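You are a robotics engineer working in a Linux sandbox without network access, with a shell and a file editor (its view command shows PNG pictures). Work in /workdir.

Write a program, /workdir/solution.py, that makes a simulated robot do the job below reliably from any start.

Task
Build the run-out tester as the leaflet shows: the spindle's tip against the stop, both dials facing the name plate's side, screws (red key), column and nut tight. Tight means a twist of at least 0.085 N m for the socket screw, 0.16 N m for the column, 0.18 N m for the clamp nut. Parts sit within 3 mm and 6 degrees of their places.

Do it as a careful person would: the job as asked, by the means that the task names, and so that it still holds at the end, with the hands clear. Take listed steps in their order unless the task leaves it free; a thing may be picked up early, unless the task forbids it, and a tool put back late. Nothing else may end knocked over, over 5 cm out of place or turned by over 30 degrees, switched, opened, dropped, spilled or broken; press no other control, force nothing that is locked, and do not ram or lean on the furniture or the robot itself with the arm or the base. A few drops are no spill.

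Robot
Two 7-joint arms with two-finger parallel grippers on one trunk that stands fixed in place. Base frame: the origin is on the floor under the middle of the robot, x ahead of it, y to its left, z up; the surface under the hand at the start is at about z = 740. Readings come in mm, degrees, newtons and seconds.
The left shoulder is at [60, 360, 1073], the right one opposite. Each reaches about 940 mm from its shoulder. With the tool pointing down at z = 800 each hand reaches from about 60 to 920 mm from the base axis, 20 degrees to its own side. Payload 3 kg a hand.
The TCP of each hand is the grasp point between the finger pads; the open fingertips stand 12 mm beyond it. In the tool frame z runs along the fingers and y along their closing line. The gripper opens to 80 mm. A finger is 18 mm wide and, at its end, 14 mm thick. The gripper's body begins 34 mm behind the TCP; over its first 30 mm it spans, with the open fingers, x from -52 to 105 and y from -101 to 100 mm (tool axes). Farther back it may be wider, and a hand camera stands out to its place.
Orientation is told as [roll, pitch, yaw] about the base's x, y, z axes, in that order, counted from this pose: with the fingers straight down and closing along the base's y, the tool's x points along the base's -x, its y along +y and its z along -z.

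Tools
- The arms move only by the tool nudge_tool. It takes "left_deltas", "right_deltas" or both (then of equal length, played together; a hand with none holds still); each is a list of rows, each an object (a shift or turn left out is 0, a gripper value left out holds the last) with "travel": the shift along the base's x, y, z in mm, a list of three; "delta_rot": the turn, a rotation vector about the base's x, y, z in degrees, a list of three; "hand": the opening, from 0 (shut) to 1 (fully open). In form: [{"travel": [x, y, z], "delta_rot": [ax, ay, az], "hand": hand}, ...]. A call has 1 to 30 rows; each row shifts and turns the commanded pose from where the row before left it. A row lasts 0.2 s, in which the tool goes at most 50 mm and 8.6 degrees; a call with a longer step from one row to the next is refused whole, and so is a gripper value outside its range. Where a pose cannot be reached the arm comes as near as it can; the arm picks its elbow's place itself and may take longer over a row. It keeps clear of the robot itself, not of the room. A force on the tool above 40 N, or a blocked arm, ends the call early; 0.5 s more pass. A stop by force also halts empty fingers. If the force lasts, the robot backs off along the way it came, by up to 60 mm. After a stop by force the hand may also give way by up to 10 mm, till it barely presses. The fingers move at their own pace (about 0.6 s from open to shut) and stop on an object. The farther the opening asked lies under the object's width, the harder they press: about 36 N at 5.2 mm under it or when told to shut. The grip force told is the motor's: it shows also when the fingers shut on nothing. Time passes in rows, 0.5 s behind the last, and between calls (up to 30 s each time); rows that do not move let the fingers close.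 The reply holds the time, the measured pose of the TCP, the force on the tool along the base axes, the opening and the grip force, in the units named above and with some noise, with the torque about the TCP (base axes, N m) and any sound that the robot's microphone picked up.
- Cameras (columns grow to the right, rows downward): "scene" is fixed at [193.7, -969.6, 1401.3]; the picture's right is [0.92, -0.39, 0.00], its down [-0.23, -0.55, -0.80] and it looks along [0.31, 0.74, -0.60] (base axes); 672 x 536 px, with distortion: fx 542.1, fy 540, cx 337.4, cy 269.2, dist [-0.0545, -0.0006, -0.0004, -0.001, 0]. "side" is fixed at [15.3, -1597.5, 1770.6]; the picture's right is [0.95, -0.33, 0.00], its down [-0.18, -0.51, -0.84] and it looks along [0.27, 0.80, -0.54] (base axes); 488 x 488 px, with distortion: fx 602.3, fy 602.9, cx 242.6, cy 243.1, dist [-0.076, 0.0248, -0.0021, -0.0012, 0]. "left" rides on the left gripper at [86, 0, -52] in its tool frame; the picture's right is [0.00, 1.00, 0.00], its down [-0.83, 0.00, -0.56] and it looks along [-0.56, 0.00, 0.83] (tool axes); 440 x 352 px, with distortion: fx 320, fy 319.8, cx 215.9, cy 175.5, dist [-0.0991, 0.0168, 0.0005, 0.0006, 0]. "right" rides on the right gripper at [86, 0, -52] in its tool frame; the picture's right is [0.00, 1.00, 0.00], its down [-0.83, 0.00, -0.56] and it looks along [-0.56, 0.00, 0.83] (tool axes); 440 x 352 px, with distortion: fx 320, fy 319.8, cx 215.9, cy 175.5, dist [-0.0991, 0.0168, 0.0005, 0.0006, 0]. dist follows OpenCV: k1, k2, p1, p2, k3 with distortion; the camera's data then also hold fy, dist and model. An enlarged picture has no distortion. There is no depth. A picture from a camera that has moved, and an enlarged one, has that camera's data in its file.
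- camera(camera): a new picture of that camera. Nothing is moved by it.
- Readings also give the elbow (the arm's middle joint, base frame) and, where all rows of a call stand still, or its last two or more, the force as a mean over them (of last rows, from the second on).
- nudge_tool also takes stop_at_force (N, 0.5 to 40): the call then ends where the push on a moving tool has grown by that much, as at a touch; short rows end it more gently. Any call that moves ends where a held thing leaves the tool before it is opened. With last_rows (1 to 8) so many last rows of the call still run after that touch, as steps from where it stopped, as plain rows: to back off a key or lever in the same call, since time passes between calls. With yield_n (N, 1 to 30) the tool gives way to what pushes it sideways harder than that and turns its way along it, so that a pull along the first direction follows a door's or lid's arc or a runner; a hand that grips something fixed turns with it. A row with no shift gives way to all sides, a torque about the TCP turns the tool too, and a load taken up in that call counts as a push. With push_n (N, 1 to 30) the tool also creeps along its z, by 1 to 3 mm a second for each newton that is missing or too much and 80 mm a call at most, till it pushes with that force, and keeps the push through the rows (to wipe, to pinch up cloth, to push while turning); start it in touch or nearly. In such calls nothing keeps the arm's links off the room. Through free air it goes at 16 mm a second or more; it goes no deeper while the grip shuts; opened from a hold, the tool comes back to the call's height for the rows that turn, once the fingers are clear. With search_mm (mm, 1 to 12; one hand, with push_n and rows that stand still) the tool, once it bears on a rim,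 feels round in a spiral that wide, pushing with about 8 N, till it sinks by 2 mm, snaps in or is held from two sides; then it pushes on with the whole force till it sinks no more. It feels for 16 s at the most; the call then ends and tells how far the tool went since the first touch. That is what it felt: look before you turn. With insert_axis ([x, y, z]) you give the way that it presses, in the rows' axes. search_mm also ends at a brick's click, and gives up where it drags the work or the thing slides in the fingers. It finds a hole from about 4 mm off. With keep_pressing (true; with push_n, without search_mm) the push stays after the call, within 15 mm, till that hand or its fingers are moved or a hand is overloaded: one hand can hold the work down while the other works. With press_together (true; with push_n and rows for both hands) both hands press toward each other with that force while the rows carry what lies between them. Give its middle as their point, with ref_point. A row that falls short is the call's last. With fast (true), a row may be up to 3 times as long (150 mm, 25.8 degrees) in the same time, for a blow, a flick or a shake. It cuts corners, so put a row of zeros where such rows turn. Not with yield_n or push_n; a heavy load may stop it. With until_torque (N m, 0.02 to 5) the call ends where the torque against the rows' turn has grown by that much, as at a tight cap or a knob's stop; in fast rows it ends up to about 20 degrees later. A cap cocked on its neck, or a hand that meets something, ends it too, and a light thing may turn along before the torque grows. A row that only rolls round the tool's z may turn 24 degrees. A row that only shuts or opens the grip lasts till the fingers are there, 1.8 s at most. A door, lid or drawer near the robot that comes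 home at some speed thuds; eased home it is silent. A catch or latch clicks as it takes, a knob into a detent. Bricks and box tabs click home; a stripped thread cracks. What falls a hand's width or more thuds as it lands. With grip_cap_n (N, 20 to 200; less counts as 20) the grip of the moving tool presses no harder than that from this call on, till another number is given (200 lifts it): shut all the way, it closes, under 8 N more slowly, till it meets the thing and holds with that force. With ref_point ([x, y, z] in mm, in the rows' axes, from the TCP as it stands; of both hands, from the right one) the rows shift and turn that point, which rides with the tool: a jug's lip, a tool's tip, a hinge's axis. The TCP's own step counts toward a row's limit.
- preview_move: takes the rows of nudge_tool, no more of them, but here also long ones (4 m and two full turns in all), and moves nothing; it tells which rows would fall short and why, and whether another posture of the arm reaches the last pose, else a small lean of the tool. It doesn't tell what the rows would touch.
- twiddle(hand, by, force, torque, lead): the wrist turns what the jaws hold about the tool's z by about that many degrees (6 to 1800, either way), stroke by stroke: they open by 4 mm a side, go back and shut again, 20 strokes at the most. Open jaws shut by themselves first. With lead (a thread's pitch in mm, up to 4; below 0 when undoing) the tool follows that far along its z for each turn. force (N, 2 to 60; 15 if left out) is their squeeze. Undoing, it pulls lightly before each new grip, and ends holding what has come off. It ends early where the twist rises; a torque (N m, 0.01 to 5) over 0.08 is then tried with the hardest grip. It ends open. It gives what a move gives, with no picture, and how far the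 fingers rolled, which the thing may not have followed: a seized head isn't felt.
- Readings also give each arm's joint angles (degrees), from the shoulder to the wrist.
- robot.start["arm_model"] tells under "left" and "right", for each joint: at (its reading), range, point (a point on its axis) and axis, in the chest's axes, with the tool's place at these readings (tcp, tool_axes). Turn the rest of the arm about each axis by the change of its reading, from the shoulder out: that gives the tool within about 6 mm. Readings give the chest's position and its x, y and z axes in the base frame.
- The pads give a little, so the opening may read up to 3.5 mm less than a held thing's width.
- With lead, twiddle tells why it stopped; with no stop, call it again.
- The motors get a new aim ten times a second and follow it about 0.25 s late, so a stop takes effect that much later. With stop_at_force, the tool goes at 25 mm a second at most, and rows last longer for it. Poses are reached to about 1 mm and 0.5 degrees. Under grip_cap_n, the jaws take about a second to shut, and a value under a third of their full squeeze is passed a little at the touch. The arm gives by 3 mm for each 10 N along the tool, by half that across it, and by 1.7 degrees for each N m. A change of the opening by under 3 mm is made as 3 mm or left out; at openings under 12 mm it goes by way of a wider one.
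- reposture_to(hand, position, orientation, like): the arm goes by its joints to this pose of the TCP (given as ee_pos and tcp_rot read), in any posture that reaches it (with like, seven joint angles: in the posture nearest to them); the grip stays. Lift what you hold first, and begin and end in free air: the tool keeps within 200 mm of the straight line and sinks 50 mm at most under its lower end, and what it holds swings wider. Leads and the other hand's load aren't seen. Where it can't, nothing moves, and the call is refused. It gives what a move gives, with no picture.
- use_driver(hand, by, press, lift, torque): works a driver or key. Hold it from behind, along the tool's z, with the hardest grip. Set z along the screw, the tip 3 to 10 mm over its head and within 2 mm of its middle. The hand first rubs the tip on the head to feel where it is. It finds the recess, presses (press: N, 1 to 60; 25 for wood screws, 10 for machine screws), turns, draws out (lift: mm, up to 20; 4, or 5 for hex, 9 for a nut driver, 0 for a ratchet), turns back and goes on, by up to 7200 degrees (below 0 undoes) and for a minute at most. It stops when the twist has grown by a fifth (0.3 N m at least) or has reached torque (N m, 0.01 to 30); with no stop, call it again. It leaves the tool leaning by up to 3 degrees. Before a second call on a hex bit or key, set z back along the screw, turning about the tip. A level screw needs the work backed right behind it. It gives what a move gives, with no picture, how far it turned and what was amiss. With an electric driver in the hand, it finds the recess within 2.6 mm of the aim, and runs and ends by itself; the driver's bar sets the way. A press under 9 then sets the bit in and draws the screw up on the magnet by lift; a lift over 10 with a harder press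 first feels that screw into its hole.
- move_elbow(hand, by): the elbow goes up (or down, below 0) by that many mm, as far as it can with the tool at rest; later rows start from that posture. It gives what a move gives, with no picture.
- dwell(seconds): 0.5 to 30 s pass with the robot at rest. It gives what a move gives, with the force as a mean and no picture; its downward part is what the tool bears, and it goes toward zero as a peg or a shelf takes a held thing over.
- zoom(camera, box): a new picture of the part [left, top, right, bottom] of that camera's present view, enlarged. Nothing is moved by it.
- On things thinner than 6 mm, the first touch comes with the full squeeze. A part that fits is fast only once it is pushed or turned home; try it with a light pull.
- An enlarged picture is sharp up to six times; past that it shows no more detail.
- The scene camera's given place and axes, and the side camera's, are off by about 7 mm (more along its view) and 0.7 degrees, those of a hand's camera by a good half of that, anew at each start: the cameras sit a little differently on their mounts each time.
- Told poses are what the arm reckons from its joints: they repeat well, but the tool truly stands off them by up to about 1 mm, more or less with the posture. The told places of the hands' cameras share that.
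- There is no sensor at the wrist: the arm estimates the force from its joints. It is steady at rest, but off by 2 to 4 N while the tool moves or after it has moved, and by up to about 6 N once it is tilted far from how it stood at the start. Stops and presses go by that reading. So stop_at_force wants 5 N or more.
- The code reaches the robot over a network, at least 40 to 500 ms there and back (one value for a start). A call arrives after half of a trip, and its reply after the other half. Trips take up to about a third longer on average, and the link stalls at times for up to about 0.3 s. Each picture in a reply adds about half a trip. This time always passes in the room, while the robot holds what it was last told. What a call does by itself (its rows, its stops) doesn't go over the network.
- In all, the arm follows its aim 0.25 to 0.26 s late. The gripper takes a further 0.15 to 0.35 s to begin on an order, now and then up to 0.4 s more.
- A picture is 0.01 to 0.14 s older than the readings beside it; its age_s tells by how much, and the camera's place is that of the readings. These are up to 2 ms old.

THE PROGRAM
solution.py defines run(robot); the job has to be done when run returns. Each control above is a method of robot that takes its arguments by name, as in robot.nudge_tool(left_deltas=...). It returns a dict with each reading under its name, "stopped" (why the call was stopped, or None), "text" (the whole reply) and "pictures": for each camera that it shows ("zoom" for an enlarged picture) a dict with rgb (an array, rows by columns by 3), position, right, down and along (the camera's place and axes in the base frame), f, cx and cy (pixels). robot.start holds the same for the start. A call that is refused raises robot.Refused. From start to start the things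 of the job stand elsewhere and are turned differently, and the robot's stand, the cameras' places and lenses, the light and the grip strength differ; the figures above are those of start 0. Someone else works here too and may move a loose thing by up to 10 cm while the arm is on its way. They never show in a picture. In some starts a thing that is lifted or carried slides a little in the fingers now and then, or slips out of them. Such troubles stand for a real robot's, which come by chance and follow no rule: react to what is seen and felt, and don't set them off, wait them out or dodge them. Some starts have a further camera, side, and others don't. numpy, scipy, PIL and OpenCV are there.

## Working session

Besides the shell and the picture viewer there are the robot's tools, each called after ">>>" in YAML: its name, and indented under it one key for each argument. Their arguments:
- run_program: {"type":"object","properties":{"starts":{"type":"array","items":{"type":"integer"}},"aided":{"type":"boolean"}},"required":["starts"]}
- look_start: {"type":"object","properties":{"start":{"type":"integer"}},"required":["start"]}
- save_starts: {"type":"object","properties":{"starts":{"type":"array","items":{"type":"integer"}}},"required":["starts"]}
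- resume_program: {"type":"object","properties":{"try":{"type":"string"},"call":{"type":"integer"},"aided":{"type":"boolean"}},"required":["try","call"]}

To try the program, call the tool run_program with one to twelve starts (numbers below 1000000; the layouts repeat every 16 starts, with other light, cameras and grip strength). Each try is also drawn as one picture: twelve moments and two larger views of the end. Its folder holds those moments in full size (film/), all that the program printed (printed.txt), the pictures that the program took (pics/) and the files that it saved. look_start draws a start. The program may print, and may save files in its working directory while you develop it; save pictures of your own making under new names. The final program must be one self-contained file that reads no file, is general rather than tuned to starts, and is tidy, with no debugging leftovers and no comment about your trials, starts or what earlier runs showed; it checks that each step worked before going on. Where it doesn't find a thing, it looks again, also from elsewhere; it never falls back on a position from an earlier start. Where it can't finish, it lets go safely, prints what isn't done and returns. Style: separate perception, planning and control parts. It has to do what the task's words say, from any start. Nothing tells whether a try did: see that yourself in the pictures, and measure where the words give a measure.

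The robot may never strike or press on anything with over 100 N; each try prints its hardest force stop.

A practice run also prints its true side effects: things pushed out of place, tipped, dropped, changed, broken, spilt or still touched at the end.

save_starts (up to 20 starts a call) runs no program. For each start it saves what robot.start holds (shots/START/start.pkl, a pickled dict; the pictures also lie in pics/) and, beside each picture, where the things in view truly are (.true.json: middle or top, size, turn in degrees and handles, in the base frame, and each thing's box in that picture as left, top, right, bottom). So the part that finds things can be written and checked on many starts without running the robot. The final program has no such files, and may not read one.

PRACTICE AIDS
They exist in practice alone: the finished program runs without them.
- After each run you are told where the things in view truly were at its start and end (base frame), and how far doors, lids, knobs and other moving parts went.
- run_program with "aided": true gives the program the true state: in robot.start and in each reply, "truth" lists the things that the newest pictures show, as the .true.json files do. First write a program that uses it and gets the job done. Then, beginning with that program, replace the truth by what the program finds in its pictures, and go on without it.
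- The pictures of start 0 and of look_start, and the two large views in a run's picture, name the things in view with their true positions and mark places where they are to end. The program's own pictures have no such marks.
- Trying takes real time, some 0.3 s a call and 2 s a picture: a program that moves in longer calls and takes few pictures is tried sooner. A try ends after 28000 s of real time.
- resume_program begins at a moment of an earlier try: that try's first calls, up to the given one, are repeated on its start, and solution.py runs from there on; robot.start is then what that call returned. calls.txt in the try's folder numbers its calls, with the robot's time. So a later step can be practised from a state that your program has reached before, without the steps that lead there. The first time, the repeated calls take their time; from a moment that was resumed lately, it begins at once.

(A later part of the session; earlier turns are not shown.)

```bash
cd /workdir; cat src/85_handling.py src/88_fitting.py
```

```text
# ======================================================================================
# Control: taking parts, passing them from hand to hand, and laying them down
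# ======================================================================================

FROM_THE_OPEN = 9.0     # about what a plan costs at most for a part that lies in the open


class Handler:
    def __init__(self, rig, world, mover, eyes):
        self.rig, self.world, self.mover, self.eyes = rig, world, mover, eyes
        self.planner = Planner(world, rig.arms)

    def fetch(self, part, goals, entry, coaxial=False):
        """Gets a part into a hand that can put it at one of the goals, and returns that hand's arm."""
        for arm in self.rig.arms:
            if arm.load is part:
                if (arm.grasp.coaxial or not coaxial) and self.planner.put(arm, goals, entry):
                    return arm
                plan = self.planner.pass_on(arm, goals, entry, coaxial)
                if plan:
                    return self.hand_over(part, plan)
            if arm.load:
                self.put_down(arm)
        plan = self.uncover(part, goals, entry, coaxial)
        self.pick(part, plan.take)
        return self.hand_over(part, plan) if plan.give else plan.take.arm

    def uncover(self, part, goals, entry, coaxial):
        """Finds a part and moves what is in the way, or the part itself, till there is a good plan for it."""
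        moved = []
        while len(moved) < 5:
            self.eyes.locate(part)
            others = [other for other in self.world.loose() if other.T is not None and other not in moved + [part]
                      and other.kind is not KEY]
            on_top = lying_on(part, others)
            if on_top:
                moved.append(on_top[0])
                self.eyes.locate(on_top[0])
                self.lay_aside(on_top[0])
                continue
            plan = self.planner.plan(part, goals, entry, coaxial)
            if plan and (plan.cost < FROM_THE_OPEN + 2 or part in moved):
                return plan
            limit = plan.cost - FROM_THE_OPEN if plan else np.inf
            neighbours = [] if plan else [other for other in sorted(others, key=part.distance_to) if part.distance_to(other) < 40]
            nuisance = next((each for each in [part] + neighbours if moved.count(each) < 2 and self.lay_aside(each, limit)), None)
            if nuisance:
                moved.append(nuisance)
            elif plan:
                return plan
            else:
                break
        raise Failure(f"no grasp of the {part.kind.name} was found")

    def lay_aside(self, part, limit=np.inf):
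        """Moves a part into the open; tells whether there was a way to that costs less than limit."""
        plan = self.planner.aside(part)
        if plan is None or plan.cost > limit:
            return False
        self.pick(part, plan.take)
        self.lay_down(plan.put, LIFT)
        return True

    def approach(self, contact, T):
        """Travels to the pose T before a contact. One that cannot be got to is shunned from then on."""
        try:
            self.mover.travel(contact.arm, T, contact.posture, contact.T)
        except Failure:
            self.planner.shunned.append((contact.arm, contact.T))
            raise

    def pick(self, part, contact):
        arm = contact.arm
        self.mover.park(self.rig.other(arm))
        self.rig.grip(arm, contact.opening)
        self.approach(contact, backed(contact.T, STAND_OFF))
        before = part.T
        self.eyes.sight(arm, part)
        self.world.set_down(part)
        self.close_in(part, contact, shifted(contact.T, (part.T @ inverse(before) @ contact.T - contact.T)[:3, 3]))
        self.mover.rise(arm)
        self.check_hold(arm)
        if not contact.grasp.rough:
            self.eyes.in_hand(arm)

    def close_in(self, part, contact, T):
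        """Goes straight in to the tool pose T and shuts the jaws on the part."""
        arm, width = contact.arm, contact.grasp.width
        self.mover.slide(arm, backed(T, 22))
        self.mover.slide(arm, shifted(T, (arm.aim[:3, 3] - arm.T[:3, 3]) * (1, 1, 0)), 4.0, 10.0)
        if gap(arm.T, T)[0] < 3:
            self.rig.grip(arm, 0)
            if (2 if contact.grasp.rough else width - 3.8) < arm.width < width + 2.5:
                missed = apply(inverse(arm.T), T[:3, 3]) * (1, 0, 1)
                arm.pinch = arm.width if contact.grasp.rough else width
                return arm.holds(part, arm.T @ pose(missed) @ inverse(contact.grasp.T))
            self.rig.grip(arm, contact.opening)
        self.planner.shunned.append((arm, contact.T))
        self.mover.slide(arm, backed(arm.aim, STAND_OFF))
        raise Failure(f"the {part.kind.name} was missed")

    def check_hold(self, arm):
        """Raises Failure, and notes where to look for the part, if the hand has lost it."""
        part = arm.load
        if arm.width < max(min(arm.pinch - 4.5, 0.5 * arm.pinch), 1.5):
            arm.holds(None)
            part.T = shifted(part.T, (BOARD_Z + 8 - part.centre[2]) * Z)
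            raise Failure(f"the {part.kind.name} has slipped out")

    def hand_over(self, part, plan):
        giver, taker = plan.give.arm, plan.receive.arm
        self.mover.park(taker)
        self.rig.grip(taker, plan.receive.opening)
        self.mover.travel(giver, plan.give.T, plan.give.posture)
        self.check_hold(giver)
        self.eyes.in_hand(giver)
        target = lambda: part.T @ inverse(plan.give.part_pose) @ plan.receive.T
        if self.mover.room(taker, part).around(hand_shape(plan.receive.opening), target(), 2) < 0.5:
            raise Failure(f"the {part.kind.name} has slid in the fingers")
        self.mover.travel(taker, backed(target(), STAND_OFF), plan.receive.posture, target())
        self.check_hold(giver)
        self.eyes.sight(taker, part)
        giver.holds(part, part.T)
        self.close_in(part, plan.receive, target())
        self.let_go(giver, plan.give.opening)
        self.mover.park(giver)
        self.check_hold(taker)
        self.eyes.in_hand(taker)
        return taker

    def let_go(self, arm, opening):
        self.rig.grip(arm, opening)
        arm.holds(None)
        self.mover.slide(arm, backed(arm.aim, 15), 5.0)
        self.mover.slide(arm, backed(arm.aim, STAND_OFF - 15))

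    def lay_down(self, contact, lift):
        """Comes down to a contact that is lift over the floor, and on till the part or a finger touches; lets go there."""
        arm = contact.arm
        self.approach(contact, shifted(contact.T, 30 * Z))
        self.mover.slide(arm, shifted(contact.T, 12 * Z))
        self.mover.slide(arm, shifted(contact.T, -(lift + 0.5) * Z), 2.0, 6.0)
        self.let_go(arm, contact.opening)

    def put_down(self, arm):
        """Lays what a hand holds in the open: if need be with the fingers straight down, however the part then lies."""
        part, R = arm.load, arm.load.T[:3, :3]
        upright = aligning(arm.T[:3, 2], -Z) @ R
        self.mover.park(self.rig.other(arm))
        for level, lift in ((at_rest(part.kind, R), LIFT), (at_rest(part.kind, upright), LIFT), (upright, 13)):
            contact = self.planner.put(arm, resting_places(self.world, part, level, lift))
            if contact:
                return self.lay_down(contact, lift)
        raise Failure(f"no place was found for the {part.kind.name}")
# ======================================================================================
# Control: putting parts in
# ======================================================================================

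class Fitter:
    def __init__(self, rig, world, mover, eyes, handler):
        self.rig, self.world, self.mover, self.eyes, self.handler = rig, world, mover, eyes, handler

    def bring(self, part, fixture, goals, entry, mates=(), coaxial=False):
        """Brings a part over one of some poses in a fixture's frame; returns the contact that puts it there."""
        places = lambda: [fixture.T @ T for T in goals]
        for _ in range(4):
            arm = self.handler.fetch(part, places(), entry, coaxial)
            contact = self.handler.planner.put(arm, places(), entry)
            if contact is None:
                continue
            self.mover.park(self.rig.other(arm))
            self.handler.approach(contact, shifted(contact.T, (entry + HOVER) * Z))
            self.handler.check_hold(arm)
            goal = inverse(fixture.T) @ contact.part_pose
            G = self.eyes.line_up(arm, fixture, goal, mates)
            aimed = shifted(contact.T, (G - fixture.T @ goal)[:3, 3])
            if (np.array(gap(G @ inverse(arm.hold), aimed)) < (4, 3)).all():
                return replace(contact, grasp=arm.grasp, part_pose=G)
        raise Failure(f"the {part.kind.name} could not be brought to its place")

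    def put_in(self, part, seat):
        """Brings a part to its seat and lets it down; returns the contact by which it is still held."""
        mates = [other for other in self.world.built if other.kind in seat.mates]
        contact = self.bring(part, self.world.base, seat.poses(), seat.entry, mates, seat.by_hand)
        if part.kind is VEE:
            self.tip_in(contact)
        self.lower(contact, seat.entry)
        return contact

    def lower(self, contact, entry):
        """Lets a part down to its place, feeling for the way in where it bears on a rim."""
        arm, part = contact.arm, contact.arm.load
        left = lambda: arm.T[2, 3] - contact.T[2, 3]
        if left() > entry + 3:
            self.mover.settle(arm, shifted(contact.T, (entry + 3) * Z))
            self.mover.slide(arm, shifted(arm.aim, -(left() + 1) * Z), 2.0, 8.0)
        for _ in range(3):
            self.handler.check_hold(arm)
            before = left()
            if before < 1.2:
                break
            self.rig.play(arm, [arm.aim] * 3, push_n=12, search_mm=4, insert_axis=[0, 0, -1])
            if left() > before - 1:
                break
        if not -2.5 < left() < min(entry / 2, 3) or np.linalg.norm((part.T - contact.part_pose)[:2, 3]) > 3.5:
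            self.mover.slide(arm, shifted(arm.aim, (entry + HOVER - left()) * Z), 4.0)
            raise Failure(f"the {part.kind.name} did not go in")

    def tip_in(self, contact):
        """Sets a vee block into its pocket, which has no lead-in: one corner first, and that into the pocket's corner."""
        arm = contact.arm
        side = max((-1, 1), key=lambda sign: -(contact.part_pose[:3, 0] * sign) @ contact.T[:3, 2])
        corner = np.array([7.0 * side, 15, 0])

        def tool(tilt, inward):
            lean = turn(X, -tilt) @ turn(Y, side * tilt)
            lifted = pose(corner + (-side * inward, -inward, POCKET_DEPTH), lean) @ pose(-corner)
            return contact.part_pose @ lifted @ contact.grasp.T

        stages = [tool(5, 1.5), tool(5, -1.8), tool(4, -0.6), tool(0, 0), tool(0, 0)]
        self.mover.slide(arm, shifted(stages[0], 7 * Z))
        self.mover.settle(arm, shifted(stages[0], 2 * Z))
        self.mover.slide(arm, shifted(arm.aim, -7 * Z), 1.5, 6.0)
        path = [pose(arm.aim[:3, 3] + (T - stages[0])[:3, 3], T[:3, :3] @ stages[0][:3, :3].T @ arm.aim[:3, :3])
                for A, B in zip(stages, stages[1:]) for T in glide(A, B, 0.6, 1.0)]
        self.rig.play(arm, path, push_n=9, insert_axis=[0, 0, -1])

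    def release(self, contact, fixture, rests=lambda T: [T]):
        """Lets go of a part at its place on a fixture and makes sure that it stays there."""
        arm, part = contact.arm, contact.arm.load
        self.handler.let_go(arm, contact.opening)
        if not self.eyes.finds_at(part, fixture, rests(inverse(fixture.T) @ contact.part_pose), arm):
            raise Failure(f"the {part.kind.name} does not sit in its place")

    def stow(self, key):
        """Puts the key back into its block."""
        (kind, T), = HOLDERS[KEY]
        board = next(board for board in self.world.boards if board.kind is kind)
        contact = self.bring(key, board, [T], KEY_BLOCK_HEIGHT)
        self.lower(contact, KEY_BLOCK_HEIGHT)
        self.release(contact, board)

    @contextlib.contextmanager
    def fingers_at(self, push):
        """Brings the shut fingers to where a push on the tester begins, and takes them back afterwards.

        Gives the push as it is after a look at the base by that hand."""
        arm, base, before = push.arm, self.world.base, self.world.base.T
        self.handler.planner.shunned.append((arm, push.T))
        self.mover.park(self.rig.other(arm))
        self.rig.grip(arm, 0)
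        self.mover.travel(arm, backed(push.start, STAND_OFF), push.posture, push.start)
        self.eyes.refit(base, [self.eyes.view(arm)])
        push = replace(push, T=base.T @ inverse(before) @ push.T)
        try:
            self.mover.slide(arm, backed(push.start, 18))
            if not self.mover.slide(arm, push.start, 3.0, 8.0):
                raise Failure("the fingers met something on their way in")
            yield push
            self.mover.slide(arm, push.start, 2.0)
        finally:
            self.mover.slide(arm, shifted(arm.aim, -2 * unit(push.run_up)), 2.0)
            self.mover.slide(arm, backed(arm.aim, STAND_OFF))

    def push_home(self, seat):
        """Pushes the spindle along the vees with the shut fingers till its tip meets the stop."""
        planned = self.handler.planner.spindle_push(seat)
        if planned is None:
            raise Failure("the spindle's end is out of reach")
        with self.fingers_at(planned) as push:
            arm, way = push.arm, unit(push.run_up)
            short = lambda: (push.T - arm.T)[:3, 3] @ way
            for _ in range(3):
                if short() > 0.3:
                    self.mover.slide(arm, shifted(arm.aim, (short() + 1.5) * way), 0.5, 6.0)
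            arrived = short() < 0.8
        seat.part.T = self.world.base.T @ seat.T
        if not arrived:
            raise Failure("the spindle did not slide to the stop")
```

```bash
cd /workdir; cat src/80_looking.py
```

```text
# ======================================================================================
# Perception on the move: where the hands look from, and what they look for
# ======================================================================================

SURE = 0.45     # the least rating at which a part counts as seen from close by
SHOWN = 0.38    # the least edge score at which a part is taken to be just where it is expected
IN_PLACE = 0.25  # the least edge score at which the base or a board is taken to be where it was


def camera_pose(point, distance, yaw, pitch):
    """The tool pose at which its camera looks at a point; at pitch 34 it looks straight down."""
    R = tool_rotation(yaw, pitch)
    return pose(point - R @ apply(CAMERA_IN_TOOL, distance * Z), R)


def ball(centre, radius):
    return centre + radius * directions(24)


class Eyes:
    """Keeps the world up to date by the hands' cameras."""

    def __init__(self, rig, world, mover):
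        self.rig, self.world, self.mover = rig, world, mover
        self.strays = []            # the base and the boards, if they have been seen to have left their places
        self.doubts = Counter()     # how often a doubtful sighting of a part has been acted on

    def view(self, arm, points=None):
        """A picture by an arm's camera; with points, enlarged to hold just them."""
        if points is None:
            picture = self.rig.call("camera", camera=arm.side)["pictures"][arm.side]
        else:
            lens = self.rig.robot.start["pictures"][arm.side]
            size = np.array(np.shape(lens["rgb"])[1::-1])
            q = apply(inverse(arm.T @ CAMERA_IN_TOOL @ arm.camera.mount), points)
            pixels = np.clip(q[:, :2] / np.maximum(q[:, 2:], 20) * lens["f"] + (lens["cx"], lens["cy"]), 0, size)
            half = size / 2 * np.clip(((np.ptp(pixels, axis=0) + 10) / size).max(), 1 / 6, 1)
            middle = np.clip((pixels.min(0) + pixels.max(0)) / 2, half, size - half)
            box = np.rint([*(middle - half), *(middle + half)]).astype(int).tolist()
            picture = self.rig.call("zoom", camera=arm.side, box=box)["pictures"]["zoom"]
        return View(picture, arm.camera, [arm.hand, self.rig.other(arm).hand])

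    def arm_for(self, point):
        """The arm that is to look at a point: an empty one on that side. The other gets out of its way."""
        arm = min(self.rig.arms, key=lambda each: 1000 * bool(each.load) + abs(point[1] - 300 * each.sign)
                  + 0.25 * np.linalg.norm(each.T[:3, 3] - point))
        self.mover.park(self.rig.other(arm))
        return arm

    def go_and_see(self, arm, points, distance, earlier=(), but=(), pitches=(0, 17, -20, -35)):
        """Takes the camera to where it sees most of some points, and from another side than the earlier views."""
        centre, room, options = points.mean(0), self.mover.room(arm), []
        things = [thing for thing in self.world.things(*but) if np.linalg.norm(thing.centre - centre) < thing.shape.radius + 200]
        for yaw, pitch, far in itertools.product(range(0, 360, 30), pitches, (1, 1.3)):
            T = camera_pose(centre, far * distance, yaw, pitch)
            if arm.chain.cramped(T):
                continue
            eye = apply(T, CAMERA_IN_TOOL[:3, 3])
            hidden = np.any([thing.shape.hides(apply(inverse(thing.T), points), apply(inverse(thing.T), eye), 1.0)
                             for thing in things], axis=0)
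            novelty = min([angle_between(eye - centre, view.eye - centre) for view in earlier] + [50])
            options.append((3 * np.mean(hidden) - novelty / 25 + gap(arm.T, T)[1] / 220 + 2 * far - min(pitch, 0) / 25, T))
        tried = []
        for cost, T in sorted(options, key=lambda option: option[0]):
            if len(tried) < 6 and self.mover.clearance(room, arm, T) >= BERTH:
                q = room.posture(arm.chain, T)
                tried += [] if q is None else [(cost + arm.chain.strain(q), T)]
        for _, T in sorted(tried, key=lambda option: option[0]):
            with contextlib.suppress(Failure):
                return self.mover.travel(arm, T)
        raise Failure("a place cannot be looked at")

    def views_of(self, arm, points, distance, count):
        views = []
        for _ in range(count):
            self.go_and_see(arm, points, distance, views)
            views.append(self.view(arm))
        return views

    def overview(self, arm, point, distance, pitch=34):
        """A wide picture of a point, as nearly from above, or at that pitch, as the arm's reach allows."""
        goals = [camera_pose(np.array(point, float), distance, 0, pitch - less) for less in (0, 10, 20, 30)]
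        easy = [T for T in goals if any(arm.chain.strain(arm.chain.postures(T)[:1]) < 1)]
        self.mover.travel(arm, (easy + goals[-1:])[0])
        return self.view(arm)

    # ---- the first look round

    def survey(self):
        """Finds the boards, the base and the things behind them, and learns how the cameras sit."""
        world, arms = self.world, self.rig.arms
        views = [self.overview(arm, (520, 290 * arm.sign, TABLE_Z), 520) for arm in arms]
        for view in views:
            view.camera.balance(view.rgb)
        views += [self.overview(arm, (770, 300 * arm.sign, TABLE_Z), 600, pitch=2) for arm in arms]
        self.find_boards(views)
        self.find_scenery(views)
        self.find_base(views)
        close = []
        for board in world.boards:
            arm = self.arm_for(board.centre)
            close.append([self.overview(arm, board.T[:3, 3], 420)])
            for _ in range(2):
                self.go_and_see(arm, apply(board.T, rectangle((-80, 80), (-80, 80), 60)), 380, close[-1], pitches=(6,))
                close[-1].append(self.view(arm))
        for arm in arms[::1 if arm is arms[0] else -1]:
            self.mover.park(self.rig.other(arm))
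            views += self.views_of(arm, apply(world.base.T, rectangle((-80, 80), (-60, 60), 1)), 260, 3)
        self.calibrate(views + close[0] + close[1])
        for board in world.boards:
            missing = [part for part in world.parts if HOME[part.kind] is board.kind]
            near = lambda points: world.on_bench(points) & (board.shape.distance(apply(inverse(board.T), points)) < 110)
            self.find(missing, min(close, key=lambda three: np.linalg.norm(three[0].eye - board.centre)), near)

    def find_boards(self, views):
        for x in (400, 640, None):
            boards = []
            for _ in range(2):
                boards += filter(None, [find_fixture(VEE_BOARD, views, BOARD_Z, np.arange(0, 180, 2.5), boards)])
            if len(boards) == 2:
                self.world.boards = boards
                return
            if x:
                views += [self.overview(arm, (x, 260 * arm.sign, TABLE_Z), 560) for arm in self.rig.arms]
        raise Failure("the boards with the parts were not found")

    def find_scenery(self, views):
        boards = self.world.boards
        leaflet = find_fixture(LEAFLET, views, TABLE_Z, np.arange(-125, -54, 2.5), boards)
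        cloth = find_cloth(views, min(board.centre[0] for board in boards) + 60)
        self.world.scenery = list(filter(None, (leaflet, cloth)))

    def find_base(self, views):
        between = np.mean([board.T[:3, 3] for board in self.world.boards], axis=0)
        for shift in ((0, 0, 0), (80, 0, 0), (-80, 0, 0), (0, 150, 0), (0, -150, 0)):
            views.append(self.overview(self.arm_for(between + shift), between + shift, 480))
            base = find_fixture(BASE, views[-1:], BASE_Z, np.arange(0, 180, 3), self.world.boards)
            if base and base.score > 1.3 and views[-1].inside(views[-1].project(base.T[:3, 3]), 70):
                self.world.base.T = base.T
                return
        raise Failure("the base was not found")

    def calibrate(self, views):
        """Fits the base, the boards and the cameras' mounts to all views together."""
        world = self.world
        for reaches in ((10, 7, 5, 4, 3), (4, 3, 2, 1.5, 1.2)):
            things = [world.base] + world.boards
            priors = [lying_flat(levelled(thing)) for thing in things]
            fit(things, views, reaches, things, priors, [arm.camera for arm in self.rig.arms], stride=2)
            world.base.T = identify([world.base], [BASE], views)[0].T
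            world.boards = identify(world.boards, [VEE_BOARD, GAUGE_BOARD], views)
            self.track(views)
            self.strays = []
        for thing in world.scenery:
            if thing.kind is LEAFLET:
                fit([thing], views, (10, 6, 4, 2), world.things(), [lying_flat(thing.T)])

    # ---- loose parts

    def evidence(self, views, *but):
        fixtures = [thing for thing in self.world.fixtures if thing.kind.colour != SOFT]
        return Evidence(views, fixtures, self.world.known(*but))

    def find(self, missing, views, allowed):
        evidence = self.evidence(views)
        evidence.find(missing, allowed, self.world.holders)
        for part in missing:
            if part.T is not None:
                self.world.set_down(part)
        return evidence

    def confirm(self, part, point=None):
        """Looks closely at a part, or for it at a point; tells whether it is there. Its neighbours are fitted too."""
        world, kind = self.world, part.kind
        point = part.centre if point is None else point
        arm, views = self.arm_for(point), []
        target = ball(point, 0.4 * kind.shape.radius) if part.T is None else apply(part.T, some(kind.shape.spots[0], 40))
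        for count in (2, 3):
            while len(views) < count:
                self.go_and_see(arm, target, 210 + 0.4 * kind.shape.radius, views, (part,))
                if not views:
                    self.track([self.view(arm)])
                views.append(self.view(arm, ball(point, kind.shape.radius + 22)))
            evidence = self.evidence(views, part)
            rated = [] if part.T is None else [evidence.polish(kind, *evidence.settle(kind, part.T))]
            holders = [T for T in world.holders(kind) if np.linalg.norm(apply(T, kind.shape.centre) - point) < 15]
            rated += [(score + 0.15, T) for score, T in (evidence.settle(kind, T, True, PLAY_IN_HOLDER) for T in holders)]
            if not rated or rated[0][0] < SURE + 0.15:
                near = lambda points: np.linalg.norm(points - point, axis=1) < kind.shape.radius + 25
                rated += evidence.search(kind, near, most=2)
            score, T = max(rated, key=lambda entry: entry[0], default=(0, None))
            if score > SURE + 0.1 or score < FOUND - 0.1:
                break
        if score < SURE - 0.1:
            return False
        part.T, part.score = T, score
        near = [other for other in world.loose() if other.T is not None and other is not self.rig.other(arm).load
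                and np.linalg.norm(other.centre - point) < kind.shape.radius + other.shape.radius + 15]
        fit(near, views, (2, 1.2, 0.8), world.things(),
            [Prior(other.T, *(PLAY_IN_HOLDER if world.in_holder(other) else ((1.5,) * 3, (3,) * 3))) for other in near])
        for other in near:
            world.set_down(other)
        return True

    def locate(self, part):
        """Makes sure where a part is; if it is not where it was, searches round there and then everywhere."""
        world, doubtful, looked_at = self.world, [], []
        sure = SURE + 0.13 * (part.kind is SCREW)       # any dark gap looks somewhat like a screw

        def seen(point=None):
            if self.confirm(part, point):
                if part.score >= sure:
                    return True
                doubtful.append((part.score, part.T))
            part.T = None
            return False

        spots = [] if part.T is None else [(np.array([*part.centre[:2], BOARD_Z]), 340)]
        if part.T is not None and seen():
            return
        self.find_strays()
        fixtures = sorted(world.boards + [world.base], key=lambda thing: (thing.kind is not HOME[part.kind], thing.kind is not BASE))
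        corners = [[(p, 270) for p in apply(thing.T, rectangle((-95, 95), (-100, 100), 0))] for thing in fixtures]
        spots += [(fixtures[0].T[:3, 3], 380), *corners[0], *((thing.T[:3, 3], 380) for thing in fixtures[1:]), *corners[1], *corners[2]]
        for count, (centre, distance) in enumerate(spots):
            if doubtful and count >= 2 + 4 * self.doubts[part]:
                break
            with contextlib.suppress(Failure):
                views = self.views_of(self.arm_for(centre), centre + rectangle((-60, 60), (-60, 60), 25), distance, 3)
                self.track(views)
                self.forget_moved(views)
                missing = [part] + [other for other in world.loose() if other.T is None and other is not part]
                evidence = self.find(missing, views, world.on_bench)
                if part.T is not None and seen():
                    return
                for point in evidence.places(part.kind, world.on_bench, 3):
                    if all(np.linalg.norm(point - other) > 15 for other in looked_at):
                        looked_at.append(point)
                        if seen(point):
                            return
        if not doubtful:
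            raise Failure(f"the {part.kind.name} was not found")
        part.score, part.T = max(doubtful, key=lambda rated: rated[0])
        self.doubts[part] += 1

    def forget_moved(self, views):
        """Drops the poses of loose parts that these views would show but do not."""
        for part in self.world.loose():
            if part.T is not None and all(part is not arm.load for arm in self.rig.arms):
                evidence = self.evidence(views, part)
                if evidence.rate(part)[1] > 1.5 and evidence.settle(part.kind, part.T, True)[0] < FOUND - 0.15:
                    part.T = None

    def sight(self, arm, part):
        """Fits a part to one more look, from where the hand is about to take it."""
        views = [self.view(arm, ball(part.centre, part.shape.radius + 10))]
        seen, others = Thing(part.kind, part.T), self.world.things(part)
        fit([seen], views, (4, 2.5, 1.5, 0.8), others, [Prior(part.T, (0.8,) * 3, (1.2,) * 3)])
        distance, angle = unlike(part.kind, seen.T, part.T)
        score, share = self.evidence(views, part).rate(seen, True)
        if share > 0.25 and (distance > 4 or angle > 8 or score < FOUND - 0.1):
            raise Failure(f"the {part.kind.name} is not where it was")
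        part.T, part.score = (seen.T if share > 0.25 else part.T), score

    # ---- parts in the hand, and where they go

    def in_hand(self, arm, views=None):
        """Fits the part that a hand holds; it may have slid or turned between the pads."""
        part, others, axes = arm.load, self.world.things(arm.load), arm.T[:3, :3]
        views = views or [self.view(arm, ball(part.centre, part.shape.radius + 6))]

        def attempt(dx, dz, angle, doubt):
            thing = Thing(part.kind, arm.T @ pose((dx, 0, dz), turn(Y, angle)) @ arm.hold)
            prior = Prior(thing.T, (0.8 * doubt, 0.2, 0.6 * doubt), (0.3 * doubt, 1.5 * doubt, 0.3), axes, arm.T[:3, 3])
            fit([thing], views, (3, 2, 1.2, 0.7), others, [prior])
            score, share = edge_score(thing, views, others)
            moved = np.linalg.norm(apply(thing.T @ inverse(part.T), arm.T[:3, 3]) - arm.T[:3, 3])
            return score * min(1.0, share / 0.3) - 0.015 * moved - 0.003 * abs(angle) - 0.02 * doubt, thing.T

        rated = [attempt(0, 0, 0, 1), attempt(0, 0, 0, 3)]
        if max(score for score, _ in rated) < SHOWN:
            rated += [attempt(*start, 3) for start in itertools.product((0, -5, 5), (0, 5), (0, -8, 8, -18, 18))]
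        part.score, T = max(rated, key=lambda entry: entry[0])
        if part.score > SHOWN - 0.08:
            arm.holds(part, T)

    def refit(self, fixture, views, least=0.0):
        """Fits the base or a board to some views; a change of less than least (mm) is left out."""
        others = self.world.things(fixture)

        def attempt(reaches, doubt, shift=0):
            seen = Thing(fixture.kind, shifted(fixture.T, shift))
            prior = Prior(levelled(seen), (1.5 * doubt, 1.5 * doubt, 0.5), (0.15, 0.15, 0.6 * doubt))
            fit([seen], views, reaches, others, [prior])
            return edge_score(seen, views, others)[0] - 0.01 * doubt, seen.T

        wide = (10, 7, 4, 2.5, 1.5, 0.8)
        rated = [attempt(wide[2:], 1), attempt(wide, 5)]
        if max(score for score, _ in rated) < IN_PLACE + 0.05:
            rated += [attempt(wide[1:], 5, 14 * way) for way in (X, -X, Y, -Y)]
        fixture.score, T = max(rated, key=lambda entry: entry[0])
        self.strays = [thing for thing in self.strays if thing is not fixture] + [fixture] * int(fixture.score < IN_PLACE)
        if fixture in self.strays:
            raise Failure(f"the {fixture.kind.name} is not where it was")
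        corners = fixture.shape.corners
        if np.linalg.norm(apply(T, corners) - apply(fixture.T, corners), axis=1).max() >= least:
            self.world.move(fixture, T)

    def track(self, views):
        """Follows the base and the boards, as far as some wide views show them."""
        for fixture in [self.world.base] + self.world.boards:
            showing = [view for view in views if edge_score(fixture, [view], self.world.things(fixture))[1] > 0.35]
            with contextlib.suppress(Failure):
                if showing:
                    self.refit(fixture, showing, least=4.0)

    def find_strays(self):
        for fixture in self.strays:
            with contextlib.suppress(Failure):
                self.find_again(fixture)

    def find_again(self, fixture):
        """Looks for the base or a board that is no longer where it was."""
        world, arm = self.world, self.arm_for(fixture.centre)
        others = [thing for thing in [world.base] + world.boards if thing is not fixture]
        views = [self.overview(arm, fixture.T[:3, 3], 480)]
        found = find_fixture(fixture.kind, views, fixture.T[2, 3], heading(fixture.T[:3, 0]) + np.arange(-60, 61, 3), others)
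        if found and np.linalg.norm(found.centre - fixture.centre) < 160:
            world.move(fixture, found.T)
        self.refit(fixture, self.views_of(arm, apply(fixture.T, rectangle((-80, 80), (-60, 60), 1)), 280, 2))

    def offset(self, things, views, point):
        """How far some built-in things stand off their places, near a point."""
        def attempt(reaches, doubt):
            seen = [Thing(thing.kind, thing.T) for thing in things]
            others = self.world.things(*things) + seen
            fit(seen, views, reaches, others, [Prior(thing.T, (0.8 * doubt, 0.8 * doubt, 0.3), (0.6, 0.6, 0.6 * doubt)) for thing in things])
            return np.mean([edge_score(thing, views, others)[0] for thing in seen]) - 0.02 * doubt, seen

        seen = max(attempt((2, 1.2, 0.7), 1), attempt((5, 3, 2, 1.2, 0.7), 4), key=lambda rated: rated[0])[1]
        shifts = [apply(new.T @ inverse(old.T), point) - point for new, old in zip(seen, things)]
        return np.mean(shifts, axis=0) * (1, 1, 0)

    def line_up(self, arm, fixture, goal, mates):
        """Looks at a held part and at its goal in a fixture's frame; returns the pose that the part is to take."""
        part = arm.load
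        mouth = part.shape.foot(part.T) - HOVER * Z
        views = [self.view(arm), self.view(arm, np.vstack([apply(part.T, part.shape.corners), ball(mouth, 22)]))]
        self.in_hand(arm, views)
        self.refit(fixture, views)
        G = shifted(fixture.T @ goal, self.offset(mates, views, mouth) if mates else 0)
        return pose(G[:3, 3], aligning(part.T[:3, 2], G[:3, 2]) @ part.T[:3, :3]) if part.kind.round else G

    def finds_at(self, part, fixture, poses, arm=None):
        """Tells that a part stands at one of some poses in a fixture's frame, unless it is seen not to.

        An arm that has just let go of it looks first; in doubt it is looked at from up to three more sides."""
        def verdict(views):
            verdicts = []
            for T in poses:
                part.T = fixture.T @ T
                verdicts.append(self.shows(part, views))
                if verdicts[-1]:
                    return True
            part.T = fixture.T @ poses[0]
            return False if False in verdicts else None

        part.T = fixture.T @ poses[0]
        if arm and verdict([self.view(arm, ball(part.centre, part.shape.radius + 8))]):
            return True
        arm, wide, close = self.arm_for(part.centre), [], []
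        for _ in range(3):
            self.go_and_see(arm, apply(part.T, some(part.shape.spots[0], 20)), 210 + 0.4 * part.shape.radius, wide, (part,))
            wide.append(self.view(arm))
            close.append(self.view(arm, ball(part.centre, part.shape.radius + 12)))
            self.refit(fixture, wide)
            if verdict(close):
                return True
        return verdict(close) is None

    def shows(self, part, views):
        """Whether some views bear out a part's pose; None if they do not show that place."""
        seen, others = Thing(part.kind, part.T), self.world.things(part)
        fit([seen], views, (3, 2, 1.2), others, [Prior(part.T, (1.0,) * 3, (2.0,) * 3)])
        part.score, share = edge_score(seen, views, others)
        distance, angle = unlike(part.kind, seen.T, part.T)
        return None if share < 0.2 else bool(part.score > SHOWN and distance < 3 and angle < 6)

    def slid_by(self, part):
        """Measures how far a built-in part stands off its pose along its own axis, by its far end."""
        end = apply(part.T, part.shape.corners[:, 2].max() * Z)
        arm = self.arm_for(end)
        self.go_and_see(arm, ball(end, 10), 200, but=(part,))
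        views = [self.view(arm), self.view(arm, ball(end, 40))]
        self.refit(self.world.base, views)
        return self.offset([part], views, end) @ part.T[:3, 2]

    def height_over(self, arm, seat):
        """Measures how far a threaded part stands above its seat."""
        part, base = seat.part, self.world.base
        views = [self.view(arm), self.view(arm, ball(part.centre, part.shape.radius + 12))]
        self.refit(base, views)
        rated, others = [], self.world.things(part)
        for height in np.arange(0, seat.thread.length + 2, 1.5):
            seen = Thing(part.kind, shifted(base.T @ seat.T, height * Z))
            fit([seen], views, (1.5, 1, 0.7), others, [Prior(seen.T, (0.2, 0.2, 1.5), (0.2,) * 3)])
            rated.append((edge_score(seen, views, others)[0], apply(inverse(base.T), seen.T[:3, 3])[2] - seat.T[2, 3]))
        part.score, height = max(rated)
        if part.score < SHOWN - 0.05:
            raise Failure(f"the {part.kind.name} is not on its thread")
        part.T = base.T @ shifted(seat.T, max(height, 0) * Z)
        return max(height, 0.0)
```

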